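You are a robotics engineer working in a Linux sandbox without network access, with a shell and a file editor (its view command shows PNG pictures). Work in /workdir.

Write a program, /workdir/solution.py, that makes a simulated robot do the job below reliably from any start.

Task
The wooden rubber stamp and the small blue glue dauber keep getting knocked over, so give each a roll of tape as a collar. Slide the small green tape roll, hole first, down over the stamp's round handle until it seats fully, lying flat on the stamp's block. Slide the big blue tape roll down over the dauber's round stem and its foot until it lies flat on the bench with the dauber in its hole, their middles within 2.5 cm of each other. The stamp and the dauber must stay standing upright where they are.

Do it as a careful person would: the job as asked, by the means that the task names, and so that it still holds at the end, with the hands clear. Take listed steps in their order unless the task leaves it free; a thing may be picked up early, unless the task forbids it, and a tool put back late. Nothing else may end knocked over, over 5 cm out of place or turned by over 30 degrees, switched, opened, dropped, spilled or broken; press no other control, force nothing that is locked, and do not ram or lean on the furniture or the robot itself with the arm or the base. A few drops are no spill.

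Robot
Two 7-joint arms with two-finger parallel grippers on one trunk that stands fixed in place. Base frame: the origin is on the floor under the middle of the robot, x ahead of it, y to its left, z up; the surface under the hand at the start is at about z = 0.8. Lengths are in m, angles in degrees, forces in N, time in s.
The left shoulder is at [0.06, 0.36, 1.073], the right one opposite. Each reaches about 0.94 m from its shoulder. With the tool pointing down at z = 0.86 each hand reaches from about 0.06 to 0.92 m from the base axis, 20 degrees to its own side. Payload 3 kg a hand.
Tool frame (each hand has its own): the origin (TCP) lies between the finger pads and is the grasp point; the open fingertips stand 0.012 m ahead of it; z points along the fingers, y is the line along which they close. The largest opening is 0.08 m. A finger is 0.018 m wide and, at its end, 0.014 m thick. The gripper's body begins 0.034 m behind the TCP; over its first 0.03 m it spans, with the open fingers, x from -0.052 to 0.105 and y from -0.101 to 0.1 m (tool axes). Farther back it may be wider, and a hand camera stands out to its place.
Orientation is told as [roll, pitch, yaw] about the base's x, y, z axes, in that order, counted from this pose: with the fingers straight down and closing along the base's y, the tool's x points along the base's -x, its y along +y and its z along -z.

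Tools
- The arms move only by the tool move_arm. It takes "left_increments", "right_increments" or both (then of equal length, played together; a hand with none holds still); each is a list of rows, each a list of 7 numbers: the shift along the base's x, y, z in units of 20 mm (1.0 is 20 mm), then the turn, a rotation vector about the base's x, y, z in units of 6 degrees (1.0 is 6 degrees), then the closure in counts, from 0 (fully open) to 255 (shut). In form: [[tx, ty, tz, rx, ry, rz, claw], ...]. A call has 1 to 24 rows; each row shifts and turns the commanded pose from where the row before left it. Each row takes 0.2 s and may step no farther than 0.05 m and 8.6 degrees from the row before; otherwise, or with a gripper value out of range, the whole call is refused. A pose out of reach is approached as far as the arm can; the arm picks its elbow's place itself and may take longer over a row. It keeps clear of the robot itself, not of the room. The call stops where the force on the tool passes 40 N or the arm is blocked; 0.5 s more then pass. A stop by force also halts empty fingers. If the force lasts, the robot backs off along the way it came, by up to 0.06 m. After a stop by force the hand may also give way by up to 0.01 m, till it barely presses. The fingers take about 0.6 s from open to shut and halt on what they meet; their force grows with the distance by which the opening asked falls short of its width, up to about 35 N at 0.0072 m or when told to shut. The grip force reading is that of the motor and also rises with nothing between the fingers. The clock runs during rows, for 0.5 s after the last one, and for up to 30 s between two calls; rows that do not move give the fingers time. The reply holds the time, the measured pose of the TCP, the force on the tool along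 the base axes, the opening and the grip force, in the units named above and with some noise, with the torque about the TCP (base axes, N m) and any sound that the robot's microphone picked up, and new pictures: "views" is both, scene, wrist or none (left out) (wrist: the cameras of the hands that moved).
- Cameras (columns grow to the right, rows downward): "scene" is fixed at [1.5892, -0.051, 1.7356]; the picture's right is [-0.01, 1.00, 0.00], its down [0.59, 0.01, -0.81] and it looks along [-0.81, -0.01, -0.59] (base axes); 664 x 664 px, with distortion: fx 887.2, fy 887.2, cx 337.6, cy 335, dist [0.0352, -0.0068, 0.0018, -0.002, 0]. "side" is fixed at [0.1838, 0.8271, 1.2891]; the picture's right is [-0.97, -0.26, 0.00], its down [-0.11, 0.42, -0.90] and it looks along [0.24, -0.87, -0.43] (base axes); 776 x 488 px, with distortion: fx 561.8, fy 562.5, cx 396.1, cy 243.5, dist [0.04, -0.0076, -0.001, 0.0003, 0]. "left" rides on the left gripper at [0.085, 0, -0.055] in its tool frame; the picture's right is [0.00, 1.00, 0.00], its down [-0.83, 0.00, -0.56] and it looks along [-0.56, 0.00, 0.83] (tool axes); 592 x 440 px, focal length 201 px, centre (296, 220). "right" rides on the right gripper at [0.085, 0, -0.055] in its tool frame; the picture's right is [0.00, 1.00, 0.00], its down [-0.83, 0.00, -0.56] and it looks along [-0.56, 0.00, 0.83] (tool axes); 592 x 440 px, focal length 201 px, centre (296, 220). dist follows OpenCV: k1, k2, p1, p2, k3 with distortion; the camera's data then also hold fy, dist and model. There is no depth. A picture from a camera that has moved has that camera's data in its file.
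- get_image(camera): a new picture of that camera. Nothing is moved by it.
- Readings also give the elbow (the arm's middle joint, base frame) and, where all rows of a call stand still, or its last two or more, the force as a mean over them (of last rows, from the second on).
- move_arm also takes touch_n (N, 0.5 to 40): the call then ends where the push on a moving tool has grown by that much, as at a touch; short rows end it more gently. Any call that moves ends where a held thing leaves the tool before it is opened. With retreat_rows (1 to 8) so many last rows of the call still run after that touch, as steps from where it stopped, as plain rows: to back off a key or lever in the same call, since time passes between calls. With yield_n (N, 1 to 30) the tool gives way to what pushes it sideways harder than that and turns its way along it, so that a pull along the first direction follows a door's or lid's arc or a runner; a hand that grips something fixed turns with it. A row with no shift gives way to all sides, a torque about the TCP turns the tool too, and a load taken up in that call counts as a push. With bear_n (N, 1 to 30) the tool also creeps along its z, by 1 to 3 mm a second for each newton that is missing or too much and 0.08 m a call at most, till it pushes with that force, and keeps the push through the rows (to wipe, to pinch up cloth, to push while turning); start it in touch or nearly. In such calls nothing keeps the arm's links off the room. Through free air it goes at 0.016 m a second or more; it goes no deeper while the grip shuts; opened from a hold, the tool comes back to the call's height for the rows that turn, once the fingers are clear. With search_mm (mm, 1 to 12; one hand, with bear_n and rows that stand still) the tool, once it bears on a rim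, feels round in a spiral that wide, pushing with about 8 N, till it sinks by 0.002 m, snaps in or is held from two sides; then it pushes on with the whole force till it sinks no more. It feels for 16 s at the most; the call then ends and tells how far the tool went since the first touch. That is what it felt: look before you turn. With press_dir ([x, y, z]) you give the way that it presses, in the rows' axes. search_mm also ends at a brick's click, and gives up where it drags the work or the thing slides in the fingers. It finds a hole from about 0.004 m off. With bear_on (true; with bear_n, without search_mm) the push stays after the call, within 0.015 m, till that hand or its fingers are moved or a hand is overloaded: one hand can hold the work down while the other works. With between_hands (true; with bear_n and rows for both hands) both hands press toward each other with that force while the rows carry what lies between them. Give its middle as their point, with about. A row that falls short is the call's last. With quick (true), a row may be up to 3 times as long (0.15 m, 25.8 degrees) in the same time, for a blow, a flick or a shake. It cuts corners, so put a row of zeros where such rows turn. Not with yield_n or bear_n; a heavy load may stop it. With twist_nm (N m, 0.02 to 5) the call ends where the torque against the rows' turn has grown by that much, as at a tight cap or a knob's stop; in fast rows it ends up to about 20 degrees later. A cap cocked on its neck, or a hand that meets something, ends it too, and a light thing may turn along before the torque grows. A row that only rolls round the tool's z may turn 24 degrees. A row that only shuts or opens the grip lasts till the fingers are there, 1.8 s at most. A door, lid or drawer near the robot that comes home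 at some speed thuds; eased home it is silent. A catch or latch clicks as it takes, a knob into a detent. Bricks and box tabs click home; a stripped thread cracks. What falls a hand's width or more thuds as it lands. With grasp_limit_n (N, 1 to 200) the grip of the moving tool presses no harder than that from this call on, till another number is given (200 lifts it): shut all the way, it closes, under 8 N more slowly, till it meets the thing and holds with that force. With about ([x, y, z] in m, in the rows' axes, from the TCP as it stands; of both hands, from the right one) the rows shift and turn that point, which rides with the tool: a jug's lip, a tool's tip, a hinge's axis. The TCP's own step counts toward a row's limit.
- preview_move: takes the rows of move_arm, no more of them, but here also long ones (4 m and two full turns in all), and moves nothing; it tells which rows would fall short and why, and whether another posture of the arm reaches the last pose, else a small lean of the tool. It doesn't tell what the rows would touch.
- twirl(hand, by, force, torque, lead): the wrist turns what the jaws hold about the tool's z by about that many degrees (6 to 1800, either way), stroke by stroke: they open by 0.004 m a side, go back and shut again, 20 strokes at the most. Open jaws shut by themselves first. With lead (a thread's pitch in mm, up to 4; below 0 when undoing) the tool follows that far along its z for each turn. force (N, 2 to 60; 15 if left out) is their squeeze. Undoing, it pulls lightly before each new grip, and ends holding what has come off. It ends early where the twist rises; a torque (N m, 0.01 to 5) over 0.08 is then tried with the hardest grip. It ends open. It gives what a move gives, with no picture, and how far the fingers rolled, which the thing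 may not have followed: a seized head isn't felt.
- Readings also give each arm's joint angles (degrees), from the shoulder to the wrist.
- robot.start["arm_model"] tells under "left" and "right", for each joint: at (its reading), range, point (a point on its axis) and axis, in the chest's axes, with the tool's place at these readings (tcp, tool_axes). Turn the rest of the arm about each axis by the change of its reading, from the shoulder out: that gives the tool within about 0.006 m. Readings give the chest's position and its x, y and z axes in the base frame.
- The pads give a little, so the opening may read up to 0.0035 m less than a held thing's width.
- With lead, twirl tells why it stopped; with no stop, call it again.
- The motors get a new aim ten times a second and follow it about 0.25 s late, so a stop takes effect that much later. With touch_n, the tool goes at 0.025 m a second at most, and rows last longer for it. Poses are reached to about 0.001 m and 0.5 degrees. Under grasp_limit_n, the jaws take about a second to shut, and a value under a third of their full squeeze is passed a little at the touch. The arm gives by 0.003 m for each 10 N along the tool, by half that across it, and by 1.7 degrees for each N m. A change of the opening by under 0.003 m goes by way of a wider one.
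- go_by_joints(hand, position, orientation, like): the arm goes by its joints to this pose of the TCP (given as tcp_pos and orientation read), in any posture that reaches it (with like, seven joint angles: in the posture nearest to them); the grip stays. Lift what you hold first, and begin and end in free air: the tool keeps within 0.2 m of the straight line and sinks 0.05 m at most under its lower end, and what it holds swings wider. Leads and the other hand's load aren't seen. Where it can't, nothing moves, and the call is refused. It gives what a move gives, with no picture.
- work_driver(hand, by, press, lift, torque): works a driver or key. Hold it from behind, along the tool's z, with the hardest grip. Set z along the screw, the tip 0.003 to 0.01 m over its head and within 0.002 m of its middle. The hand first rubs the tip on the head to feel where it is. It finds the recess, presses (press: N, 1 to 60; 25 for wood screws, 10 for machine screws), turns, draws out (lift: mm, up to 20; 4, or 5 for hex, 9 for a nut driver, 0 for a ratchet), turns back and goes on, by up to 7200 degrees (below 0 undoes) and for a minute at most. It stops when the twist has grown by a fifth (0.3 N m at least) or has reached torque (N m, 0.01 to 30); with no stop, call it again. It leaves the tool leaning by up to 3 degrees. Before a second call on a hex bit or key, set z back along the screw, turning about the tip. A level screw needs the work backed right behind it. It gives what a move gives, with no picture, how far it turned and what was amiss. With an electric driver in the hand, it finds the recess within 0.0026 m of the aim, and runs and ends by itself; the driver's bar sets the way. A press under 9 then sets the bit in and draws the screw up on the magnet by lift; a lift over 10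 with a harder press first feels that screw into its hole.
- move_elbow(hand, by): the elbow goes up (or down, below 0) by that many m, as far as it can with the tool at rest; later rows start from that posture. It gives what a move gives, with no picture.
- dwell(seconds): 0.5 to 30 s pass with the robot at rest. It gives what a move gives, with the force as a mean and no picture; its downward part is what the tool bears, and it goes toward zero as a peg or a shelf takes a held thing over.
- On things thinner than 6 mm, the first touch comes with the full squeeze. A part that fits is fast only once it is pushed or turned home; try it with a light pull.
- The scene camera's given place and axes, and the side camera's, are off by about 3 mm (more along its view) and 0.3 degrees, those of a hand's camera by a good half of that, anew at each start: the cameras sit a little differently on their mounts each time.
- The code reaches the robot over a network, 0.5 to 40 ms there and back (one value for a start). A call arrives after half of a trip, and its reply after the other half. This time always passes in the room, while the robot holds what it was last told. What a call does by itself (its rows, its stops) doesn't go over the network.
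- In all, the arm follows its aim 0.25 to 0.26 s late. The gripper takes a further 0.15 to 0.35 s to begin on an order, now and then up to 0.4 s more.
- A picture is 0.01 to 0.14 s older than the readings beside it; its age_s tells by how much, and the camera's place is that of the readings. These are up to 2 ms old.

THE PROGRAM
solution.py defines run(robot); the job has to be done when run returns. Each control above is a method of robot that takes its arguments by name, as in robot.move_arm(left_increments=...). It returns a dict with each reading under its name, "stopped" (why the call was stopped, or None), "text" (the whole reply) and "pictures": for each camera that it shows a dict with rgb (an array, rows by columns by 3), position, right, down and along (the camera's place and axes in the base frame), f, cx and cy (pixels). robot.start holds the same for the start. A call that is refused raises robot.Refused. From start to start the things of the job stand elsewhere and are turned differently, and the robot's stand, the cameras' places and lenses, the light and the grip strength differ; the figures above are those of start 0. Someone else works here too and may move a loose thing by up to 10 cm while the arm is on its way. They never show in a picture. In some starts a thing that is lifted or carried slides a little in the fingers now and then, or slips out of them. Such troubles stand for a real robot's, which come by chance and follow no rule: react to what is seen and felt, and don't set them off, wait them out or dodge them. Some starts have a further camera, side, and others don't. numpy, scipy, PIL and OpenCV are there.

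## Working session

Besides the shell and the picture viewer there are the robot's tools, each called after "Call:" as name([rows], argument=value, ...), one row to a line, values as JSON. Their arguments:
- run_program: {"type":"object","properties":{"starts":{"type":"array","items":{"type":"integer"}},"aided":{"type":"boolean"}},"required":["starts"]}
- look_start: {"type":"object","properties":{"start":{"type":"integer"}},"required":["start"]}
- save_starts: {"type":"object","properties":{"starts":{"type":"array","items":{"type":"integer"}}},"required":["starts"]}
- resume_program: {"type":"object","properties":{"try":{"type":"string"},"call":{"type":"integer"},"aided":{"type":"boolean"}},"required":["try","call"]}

Start 0 reads:
t: 0.0
left_tcp_pos: [0.6098, 0.1166, 1.0496]
left_orientation: [0.0, 0.0, 0.0]
left_force: [-0.3, 0.3, 0.2]
left_ft_torque: [0.01, -0.02, -0.01]
left_opening: 0.0798
left_grip_force: 0.1
left_joint angles: [19.4, 10.2, 4.8, 108.6, -1.0, 61.2, 24.5]
left_elbow: [0.1885, 0.309, 1.3678]
right_tcp_pos: [0.4857, -0.4236, 1.1221]
right_orientation: [0.0, 0.0, 0.0]
right_force: [0.1, -0.3, -0.3]
right_ft_torque: [0.03, -0.01, 0.01]
right_opening: 0.08
right_grip_force: 0.0
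right_joint angles: [-7.9, -22.5, -0.5, 134.5, -0.2, 68.0, -8.3]
right_elbow: [0.0157, -0.3573, 1.397]
chest position: [0.0001, -0.0001, 1.0729]
chest axes: [[1.0, 0.0, 0.0], [0.0, 1.0, 0.0], [0.0, 0.0, 1.0]]
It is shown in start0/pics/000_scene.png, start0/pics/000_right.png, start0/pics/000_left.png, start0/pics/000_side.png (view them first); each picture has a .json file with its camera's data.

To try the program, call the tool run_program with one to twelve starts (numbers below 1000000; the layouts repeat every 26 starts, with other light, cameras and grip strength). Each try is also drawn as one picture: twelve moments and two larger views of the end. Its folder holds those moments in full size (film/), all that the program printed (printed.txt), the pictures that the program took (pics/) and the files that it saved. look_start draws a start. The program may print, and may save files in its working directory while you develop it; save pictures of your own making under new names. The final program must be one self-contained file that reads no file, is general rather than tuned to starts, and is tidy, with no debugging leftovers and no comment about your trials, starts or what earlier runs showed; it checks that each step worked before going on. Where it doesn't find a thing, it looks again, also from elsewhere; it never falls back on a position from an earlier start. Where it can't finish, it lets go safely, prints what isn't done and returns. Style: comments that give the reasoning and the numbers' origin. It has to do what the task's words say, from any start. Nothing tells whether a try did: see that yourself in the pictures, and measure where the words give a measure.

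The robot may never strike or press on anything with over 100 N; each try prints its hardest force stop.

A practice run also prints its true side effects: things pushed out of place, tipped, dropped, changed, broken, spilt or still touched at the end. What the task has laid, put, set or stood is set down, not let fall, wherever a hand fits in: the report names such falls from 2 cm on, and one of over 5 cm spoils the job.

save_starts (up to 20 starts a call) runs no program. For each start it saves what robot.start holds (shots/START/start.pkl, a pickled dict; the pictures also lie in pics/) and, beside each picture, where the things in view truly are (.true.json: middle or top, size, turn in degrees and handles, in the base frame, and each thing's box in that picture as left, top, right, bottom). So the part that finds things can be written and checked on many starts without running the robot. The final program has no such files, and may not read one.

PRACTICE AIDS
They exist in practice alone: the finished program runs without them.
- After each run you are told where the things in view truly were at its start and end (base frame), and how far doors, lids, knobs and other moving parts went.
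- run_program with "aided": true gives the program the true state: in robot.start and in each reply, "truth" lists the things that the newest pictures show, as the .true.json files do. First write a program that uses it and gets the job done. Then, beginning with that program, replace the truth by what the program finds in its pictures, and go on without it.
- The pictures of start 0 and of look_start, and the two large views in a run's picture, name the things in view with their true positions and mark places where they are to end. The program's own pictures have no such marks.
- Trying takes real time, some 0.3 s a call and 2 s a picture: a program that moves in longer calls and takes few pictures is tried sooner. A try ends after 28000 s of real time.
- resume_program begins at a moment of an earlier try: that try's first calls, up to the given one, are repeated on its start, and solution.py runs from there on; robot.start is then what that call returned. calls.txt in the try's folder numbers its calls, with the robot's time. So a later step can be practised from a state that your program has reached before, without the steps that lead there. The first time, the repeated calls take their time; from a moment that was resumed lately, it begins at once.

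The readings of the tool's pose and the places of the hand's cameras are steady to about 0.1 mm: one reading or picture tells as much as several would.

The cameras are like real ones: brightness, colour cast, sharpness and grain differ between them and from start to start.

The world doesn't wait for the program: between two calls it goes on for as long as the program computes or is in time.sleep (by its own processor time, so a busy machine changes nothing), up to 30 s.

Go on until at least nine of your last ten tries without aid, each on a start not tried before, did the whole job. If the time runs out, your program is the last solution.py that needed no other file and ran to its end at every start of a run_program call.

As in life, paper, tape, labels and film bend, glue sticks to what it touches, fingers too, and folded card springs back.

```bash
cd /workdir; ls -laR . | head -50; cat start0/pics/*.json; nproc; python3 -c "import cv2, scipy, numpy; print(cv2.__version__, scipy.__version__, numpy.__version__)"
```

```text
.:
total 16
drwxr-xr-x  4 agent agent 4096 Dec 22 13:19 .
drwxr-xr-x 22 root  root  4096 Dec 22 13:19 ..
drwxr-xr-x  2 agent agent 4096 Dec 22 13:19 pics
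drwxr-xr-x  3 agent agent 4096 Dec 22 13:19 start0

./pics:
total 8
drwxr-xr-x 2 agent agent 4096 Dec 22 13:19 .
drwxr-xr-x 4 agent agent 4096 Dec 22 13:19 ..

./start0:
total 12
drwxr-xr-x 3 agent agent 4096 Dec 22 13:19 .
drwxr-xr-x 4 agent agent 4096 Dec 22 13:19 ..
drwxr-xr-x 2 agent agent 4096 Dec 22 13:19 pics

./start0/pics:
total 1812
drwxr-xr-x 2 agent agent   4096 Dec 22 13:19 .
drwxr-xr-x 3 agent agent   4096 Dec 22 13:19 ..
-rw-r--r-- 1 agent agent    195 Jan  1  1970 000_left.json
-rw-r--r-- 1 agent agent 358953 Jan  1  1970 000_left.png
-rw-r--r-- 1 agent agent    195 Jan  1  1970 000_right.json
-rw-r--r-- 1 agent agent 358349 Jan  1  1970 000_right.png
-rw-r--r-- 1 agent agent    271 Jan  1  1970 000_scene.json
-rw-r--r-- 1 agent agent 542738 Jan  1  1970 000_scene.png
-rw-r--r-- 1 agent agent    274 Jan  1  1970 000_side.json
-rw-r--r-- 1 agent agent 561895 Jan  1  1970 000_side.png
{"position": [0.5249, 0.1176, 1.1035], "right": [0.001, 1.0, 0.0006], "down": [0.8272, -0.0012, 0.5619], "along": [0.5619, -0.0001, -0.8272], "f": 201.3, "cx": 296.0, "cy": 220.0, "age_s": 0.095}{"position": [0.4008, -0.4238, 1.1775], "right": [0.0007, 1.0, 0.0008], "down": [0.8273, -0.001, 0.5619], "along": [0.5619, 0.0003, -0.8273], "f": 201.3, "cx": 296.0, "cy": 220.0, "age_s": 0.071}{"position": [1.5892, -0.051, 1.7356], "right": [-0.0096, 1.0, 0.0], "down": [0.589, 0.0057, -0.8081], "along": [-0.8081, -0.0078, -0.589], "f": 887.2, "cx": 337.6, "cy": 335.0, "fy": 887.2, "dist": [0.0352, -0.0068, 0.0018, -0.002, 0], "model": "radial", "age_s": 0.101}{"position": [0.1838, 0.8271, 1.2891], "right": [-0.9654, -0.2606, 0.0], "down": [-0.1124, 0.4164, -0.9022], "along": [0.2351, -0.871, -0.4313], "f": 561.8, "cx": 396.1, "cy": 243.5, "fy": 562.5, "dist": [0.04, -0.0076, -0.001,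 0.0003, 0], "model": "radial", "age_s": 0.089}2
4.12.0 1.16.1 2.3.5
```

View /workdir/start0/pics/000_scene.png

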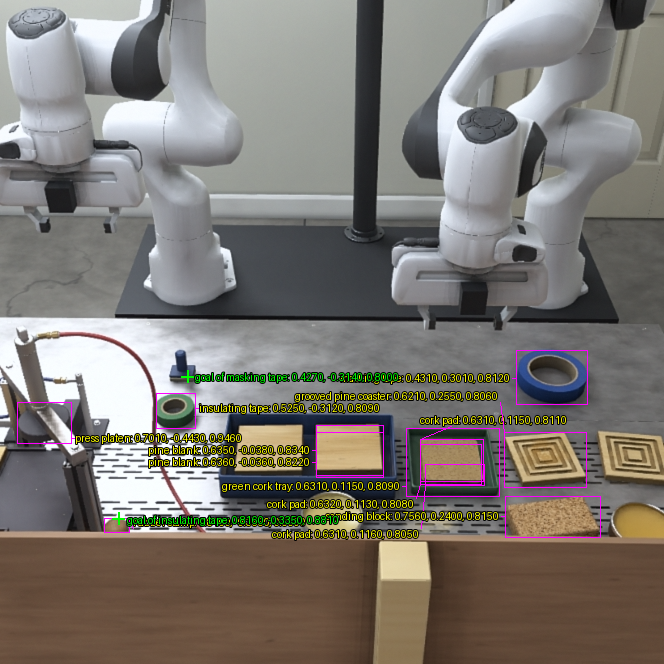

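View /workdir/start0/pics/000_right.png

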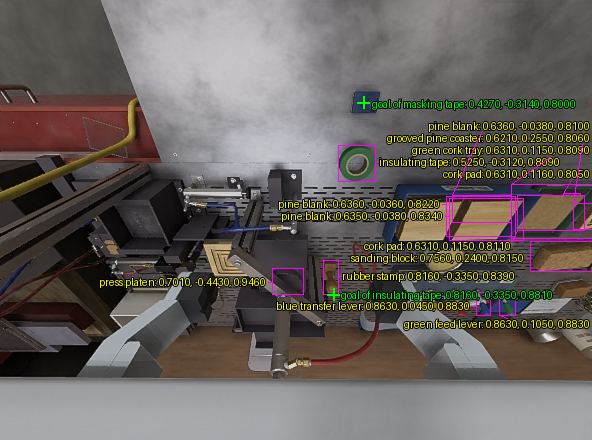

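View /workdir/start0/pics/000_left.png

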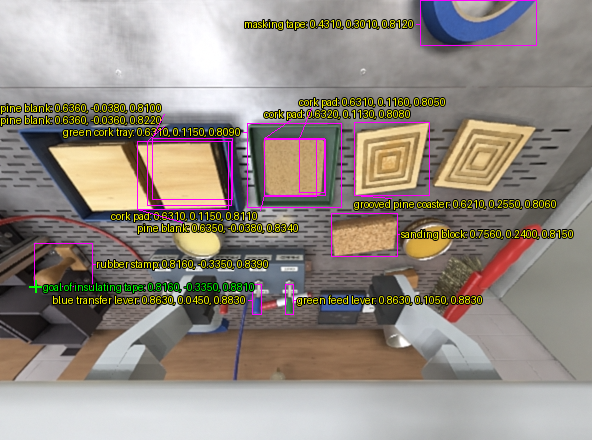

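View /workdir/start0/pics/000_side.png

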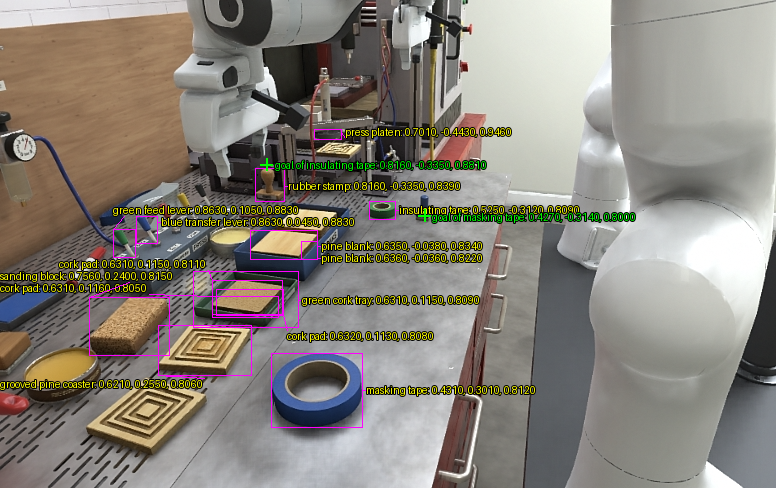

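Call:
save_starts(starts=[0,1,2,3,4,5,6,7,8,9,10,11,12,13,14,15,16,17,18,19])

```text
shots/0: start.pkl, pics/000_scene.true.json, pics/000_right.true.json, pics/000_left.true.json, pics/000_side.true.json
shots/1: start.pkl, pics/000_scene.true.json, pics/000_right.true.json, pics/000_left.true.json, pics/000_side.true.json
shots/2: start.pkl, pics/000_scene.true.json, pics/000_right.true.json, pics/000_left.true.json, pics/000_side.true.json
shots/3: start.pkl, pics/000_scene.true.json, pics/000_right.true.json, pics/000_left.true.json, pics/000_side.true.json
shots/4: start.pkl, pics/000_scene.true.json, pics/000_right.true.json, pics/000_left.true.json, pics/000_side.true.json
shots/5: start.pkl, pics/000_scene.true.json, pics/000_right.true.json, pics/000_left.true.json, pics/000_side.true.json
shots/6: start.pkl, pics/000_scene.true.json, pics/000_right.true.json, pics/000_left.true.json, pics/000_side.true.json
shots/7: start.pkl, pics/000_scene.true.json, pics/000_right.true.json, pics/000_left.true.json, pics/000_side.true.json
shots/8: start.pkl, pics/000_scene.true.json, pics/000_right.true.json, pics/000_left.true.json, pics/000_side.true.json
shots/9: start.pkl, pics/000_scene.true.json, pics/000_right.true.json, pics/000_left.true.json, pics/000_side.true.json
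shots/10: start.pkl, pics/000_scene.true.json, pics/000_right.true.json, pics/000_left.true.json, pics/000_side.true.json
shots/11: start.pkl, pics/000_scene.true.json, pics/000_right.true.json, pics/000_left.true.json, pics/000_side.true.json
shots/12: start.pkl, pics/000_scene.true.json, pics/000_right.true.json, pics/000_left.true.json, pics/000_side.true.json
shots/13: start.pkl, pics/000_scene.true.json, pics/000_right.true.json, pics/000_left.true.json, pics/000_side.true.json
shots/14: start.pkl, pics/000_scene.true.json, pics/000_right.true.json, pics/000_left.true.json, pics/000_side.true.json
shots/15: start.pkl, pics/000_scene.true.json, pics/000_right.true.json, pics/000_left.true.json, pics/000_side.true.json
shots/16: start.pkl, pics/000_scene.true.json, pics/000_right.true.json, pics/000_left.true.json, pics/000_side.true.json
shots/17: start.pkl, pics/000_scene.true.json, pics/000_right.true.json, pics/000_left.true.json, pics/000_side.true.json
shots/18: start.pkl, pics/000_scene.true.json, pics/000_right.true.json, pics/000_left.true.json, pics/000_side.true.json
shots/19: start.pkl, pics/000_scene.true.json, pics/000_right.true.json, pics/000_left.true.json, pics/000_side.true.json
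```

```bash
cd /workdir; ls shots/0 shots/0/pics; cat shots/0/pics/000_right.true.json; echo; python3 -c "
import pickle
s=pickle.load(open('shots/0/start.pkl','rb'))
for k,v in s.items():
    if k!='pictures': print(k,v)
for k,v in s['pictures'].items(): print(k,{a:(b if a!='rgb' else b.shape) for a,b in v.items()})
"
```

```text
shots/0:
pics
start.pkl

shots/0/pics:
000_left.json
000_left.png
000_left.true.json
000_right.json
000_right.png
000_right.true.json
000_scene.json
000_scene.png
000_scene.true.json
000_side.json
000_side.png
000_side.true.json
{"time_s": 0.0, "things": [{"name": "insulating tape", "centre": [0.525, -0.312, 0.809], "size": [0.062, 0.062, 0.019], "yaw": -166.0, "tilt": 0, "foot_top_z": [0.8, 0.819], "box": [338, 145, 375, 181]}, {"name": "rubber stamp", "centre": [0.816, -0.335, 0.839], "size": [0.062, 0.032, 0.078], "yaw": 179.0, "tilt": 0, "foot_top_z": [0.8, 0.878], "handles": [[0.816, -0.335, 0.861]], "box": [323, 260, 338, 294]}, {"name": "masking tape", "centre": [0.431, 0.301, 0.812], "size": [0.112, 0.112, 0.025], "yaw": 124.0, "tilt": 0, "foot_top_z": [0.8, 0.825]}, {"name": "steel bench top", "top": [0.688, -0.075, 0.8], "size": [1.21, 0.856], "yaw": -90.0}, {"name": "cork pad", "centre": [0.631, 0.115, 0.811], "size": [0.086, 0.086, 0.003], "yaw": -90.0, "tilt": 0, "foot_top_z": [0.81, 0.813], "box": [517, 195, 584, 230]}, {"name": "cork pad", "centre": [0.632, 0.113, 0.808], "size": [0.086, 0.086, 0.003], "yaw": -93.0, "tilt": 0, "foot_top_z": [0.807, 0.81]}, {"name": "cork pad", "centre": [0.631, 0.116, 0.805], "size": [0.086, 0.086, 0.003], "yaw": -88.0, "tilt": 0, "foot_top_z": [0.804, 0.807], "box": [563, 193, 580, 195]}, {"name": "green cork tray", "centre": [0.631, 0.115, 0.809], "size": [0.125, 0.125, 0.018], "yaw": -90.0,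 "tilt": 0, "foot_top_z": [0.8, 0.818], "box": [511, 184, 592, 238]}, {"name": "pine blank", "centre": [0.635, -0.038, 0.834], "size": [0.095, 0.095, 0.012], "yaw": -89.0, "tilt": 0, "foot_top_z": [0.828, 0.84], "box": [449, 198, 523, 240]}, {"name": "pine blank", "centre": [0.636, -0.036, 0.822], "size": [0.095, 0.095, 0.012], "yaw": -90.0, "tilt": 0, "foot_top_z": [0.816, 0.828], "box": [446, 196, 515, 236]}, {"name": "press platen", "centre": [0.701, -0.443, 0.946], "moves": "slides", "axis": [0.0, 0.0, -1.0], "now": -0.0, "shut_open": [0.0, 0.07], "box": [272, 268, 303, 294]}, {"name": "grooved pine coaster", "centre": [0.621, 0.255, 0.806], "size": [0.095, 0.095, 0.012], "yaw": -82.0, "tilt": 0, "foot_top_z": [0.8, 0.812], "box": [573, 203, 592, 229]}, {"name": "pine blank", "centre": [0.636, -0.038, 0.81], "size": [0.095, 0.095, 0.012], "yaw": -88.0, "tilt": 0, "foot_top_z": [0.804, 0.816], "box": [452, 195, 511, 222]}, {"name": "sanding block", "centre": [0.756, 0.24, 0.815], "size": [0.11, 0.062, 0.03], "yaw": -80.0, "tilt": 0, "foot_top_z": [0.8, 0.83], "box": [530, 241, 592, 271]}, {"name": "green feed lever", "centre": [0.863, 0.105, 0.883], "handles": [[0.865, 0.105, 0.887]], "moves": "turns", "axis": [0.0, -1.0, 0.0], "pivot": [0.848, 0.105, 0.85], "now": -25.0, "shut_open": [-25.0, 25.0], "box": [499, 292, 515, 315]}, {"name": "blue transfer lever", "centre": [0.863, 0.045, 0.883], "handles": [[0.865, 0.045, 0.887]], "moves": "turns", "axis": [0.0, -1.0, 0.0], "pivot": [0.848, 0.045, 0.85], "now": -25.0, "shut_open": [-25.0, 25.0], "box": [476, 292, 490, 315]}]}
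stopped None
text t: 0.0
left_tcp_pos: [0.6098, 0.1166, 1.0496]
left_orientation: [0.0, 0.0, 0.0]
left_force: [-0.3, 0.3, 0.2]
left_ft_torque: [0.01, -0.02, -0.01]
left_opening: 0.0798
left_grip_force: 0.1
left_joint angles: [19.4, 10.2, 4.8, 108.6, -1.0, 61.2, 24.5]
left_elbow: [0.1885, 0.309, 1.3678]
right_tcp_pos: [0.4857, -0.4236, 1.1221]
right_orientation: [0.0, 0.0, 0.0]
right_force: [0.1, -0.3, -0.3]
right_ft_torque: [0.03, -0.01, 0.01]
right_opening: 0.08
right_grip_force: 0.0
right_joint angles: [-7.9, -22.5, -0.5, 134.5, -0.2, 68.0, -8.3]
right_elbow: [0.0157, -0.3573, 1.397]
chest position: [0.0001, -0.0001, 1.0729]
chest axes: [[1.0, 0.0, 0.0], [0.0, 1.0, 0.0], [0.0, 0.0, 1.0]]
t 0.0
left_tcp_pos [0.6098, 0.1166, 1.0496]
left_orientation [0.0, 0.0, 0.0]
left_force [-0.3, 0.3, 0.2]
left_ft_torque [0.01, -0.02, -0.01]
left_opening 0.0798
left_grip_force 0.1
left_joint angles [19.4, 10.2, 4.8, 108.6, -1.0, 61.2, 24.5]
left_elbow [0.1885, 0.309, 1.3678]
right_tcp_pos [0.4857, -0.4236, 1.1221]
right_orientation [0.0, 0.0, 0.0]
right_force [0.1, -0.3, -0.3]
right_ft_torque [0.03, -0.01, 0.01]
right_opening 0.08
right_grip_force 0.0
right_joint angles [-7.9, -22.5, -0.5, 134.5, -0.2, 68.0, -8.3]
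right_elbow [0.0157, -0.3573, 1.397]
chest position [0.0001, -0.0001, 1.0729]
chest axes [[1.0, 0.0, 0.0], [0.0, 1.0, 0.0], [0.0, 0.0, 1.0]]
arm_model {'left': {'at': [19.36, 10.22, 4.79, 108.65, -0.97, 61.17, 24.54], 'range': [[-164.0, 164.0], [-99.0, 99.0], [-164.0, 164.0], [6.0, 174.0], [-164.0, 164.0], [-33.0, 179.0], [-209.0, 119.0]], 'point': [[0.06, 0.36, 0.0], [0.06, 0.36, 0.0], [0.1129, 0.3414, 0.311], [0.1869, 0.3081, 0.2964], [0.5297, 0.1531, 0.1835], [0.5297, 0.1531, 0.1835], [0.6098, 0.1166, 0.0765]], 'axis': [[0.0, 0.0, -1.0], [0.3315, 0.9435, 0.0], [-0.1673, 0.0588, -0.9842], [0.4078, 0.9129, -0.0148], [-0.797, 0.3638, 0.4822], [0.4153, 0.9097, 0.0], [-0.0001, 0.0001, 1.0]], 'slides': [False, False, False, False, False, False, False], 'tcp': [0.6098, 0.1166, -0.0235], 'tool_axes': [[-1.0, 0.0, -0.0001], [0.0, 1.0, -0.0001], [0.0001, -0.0001, -1.0]]}, 'right': {'at': [-7.93, -22.46, -0.5, 134.49, -0.21, 67.97, -8.32], 'range': [[-164.0, 164.0], [-99.0, 99.0], [-164.0, 164.0], [6.0, 174.0], [-164.0, 164.0], [-33.0, 179.0], [-209.0, 119.0]], 'point': [[0.06, -0.36, 0.0], [0.06, -0.36, 0.0], [-0.0596, -0.3433, 0.292], [0.0158, -0.3546, 0.3235], [0.3986, -0.4108, 0.256], [0.3986, -0.4108, 0.256], [0.4857, -0.4236, 0.149]], 'axis': [[0.0, 0.0, 1.0], [0.138, 0.9904, 0.0], [-0.3784, 0.0527, 0.9241], [0.146, 0.9893, 0.0033], [0.9173, -0.1341, -0.375], [0.1446, 0.9895, -0.0001], [0.0001, -0.0001, -1.0]], 'slides': [False, False, False, False, False, False, False], 'tcp': [0.4857, -0.4236, 0.049], 'tool_axes': [[-1.0, 0.0, -0.0001], [0.0, 1.0, -0.0001], [0.0001, -0.0001, -1.0]]}}
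scene {'position': array([ 1.5892, -0.051 ,  1.7356]), 'right': array([-0.0096,  1.    ,  0.    ]), 'down': array([ 0.589 ,  0.0057, -0.8081]), 'along': array([-0.8081, -0.0078, -0.589 ]), 'f': 887.2, 'cx': 337.6, 'cy': 335.0, 'fy': 887.2, 'dist': array([ 0.0352, -0.0068,  0.0018, -0.002 ,  0.    ]), 'model': 'radial', 'age_s': 0.101, 'rgb': (664, 664, 3)}
right {'position': array([ 0.4008, -0.4238,  1.1775]), 'right': array([7.e-04, 1.e+00, 8.e-04]), 'down': array([ 0.8273, -0.001 ,  0.5619]), 'along': array([ 5.619e-01,  3.000e-04, -8.273e-01]), 'f': 201.3, 'cx': 296.0, 'cy': 220.0, 'age_s': 0.071, 'rgb': (440, 592, 3)}
left {'position': array([0.5249, 0.1176, 1.1035]), 'right': array([1.e-03, 1.e+00, 6.e-04]), 'down': array([ 0.8272, -0.0012,  0.5619]), 'along': array([ 5.619e-01, -1.000e-04, -8.272e-01]), 'f': 201.3, 'cx': 296.0, 'cy': 220.0, 'age_s': 0.095, 'rgb': (440, 592, 3)}
side {'position': array([0.1838, 0.8271, 1.2891]), 'right': array([-0.9654, -0.2606,  0.    ]), 'down': array([-0.1124,  0.4164, -0.9022]), 'along': array([ 0.2351, -0.871 , -0.4313]), 'f': 561.8, 'cx': 396.1, 'cy': 243.5, 'fy': 562.5, 'dist': array([ 0.04  , -0.0076, -0.001 ,  0.0003,  0.    ]), 'model': 'radial', 'age_s': 0.089, 'rgb': (488, 776, 3)}
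```

Call:
save_starts(starts=[20,21,22,23,24,25])

```text
shots/20: start.pkl, pics/000_scene.true.json, pics/000_right.true.json, pics/000_left.true.json, pics/000_side.true.json
shots/21: start.pkl, pics/000_scene.true.json, pics/000_right.true.json, pics/000_left.true.json, pics/000_side.true.json
shots/22: start.pkl, pics/000_scene.true.json, pics/000_right.true.json, pics/000_left.true.json, pics/000_side.true.json
shots/23: start.pkl, pics/000_scene.true.json, pics/000_right.true.json, pics/000_left.true.json, pics/000_side.true.json
shots/24: start.pkl, pics/000_scene.true.json, pics/000_right.true.json, pics/000_left.true.json, pics/000_side.true.json
shots/25: start.pkl, pics/000_scene.true.json, pics/000_right.true.json, pics/000_left.true.json, pics/000_side.true.json
```

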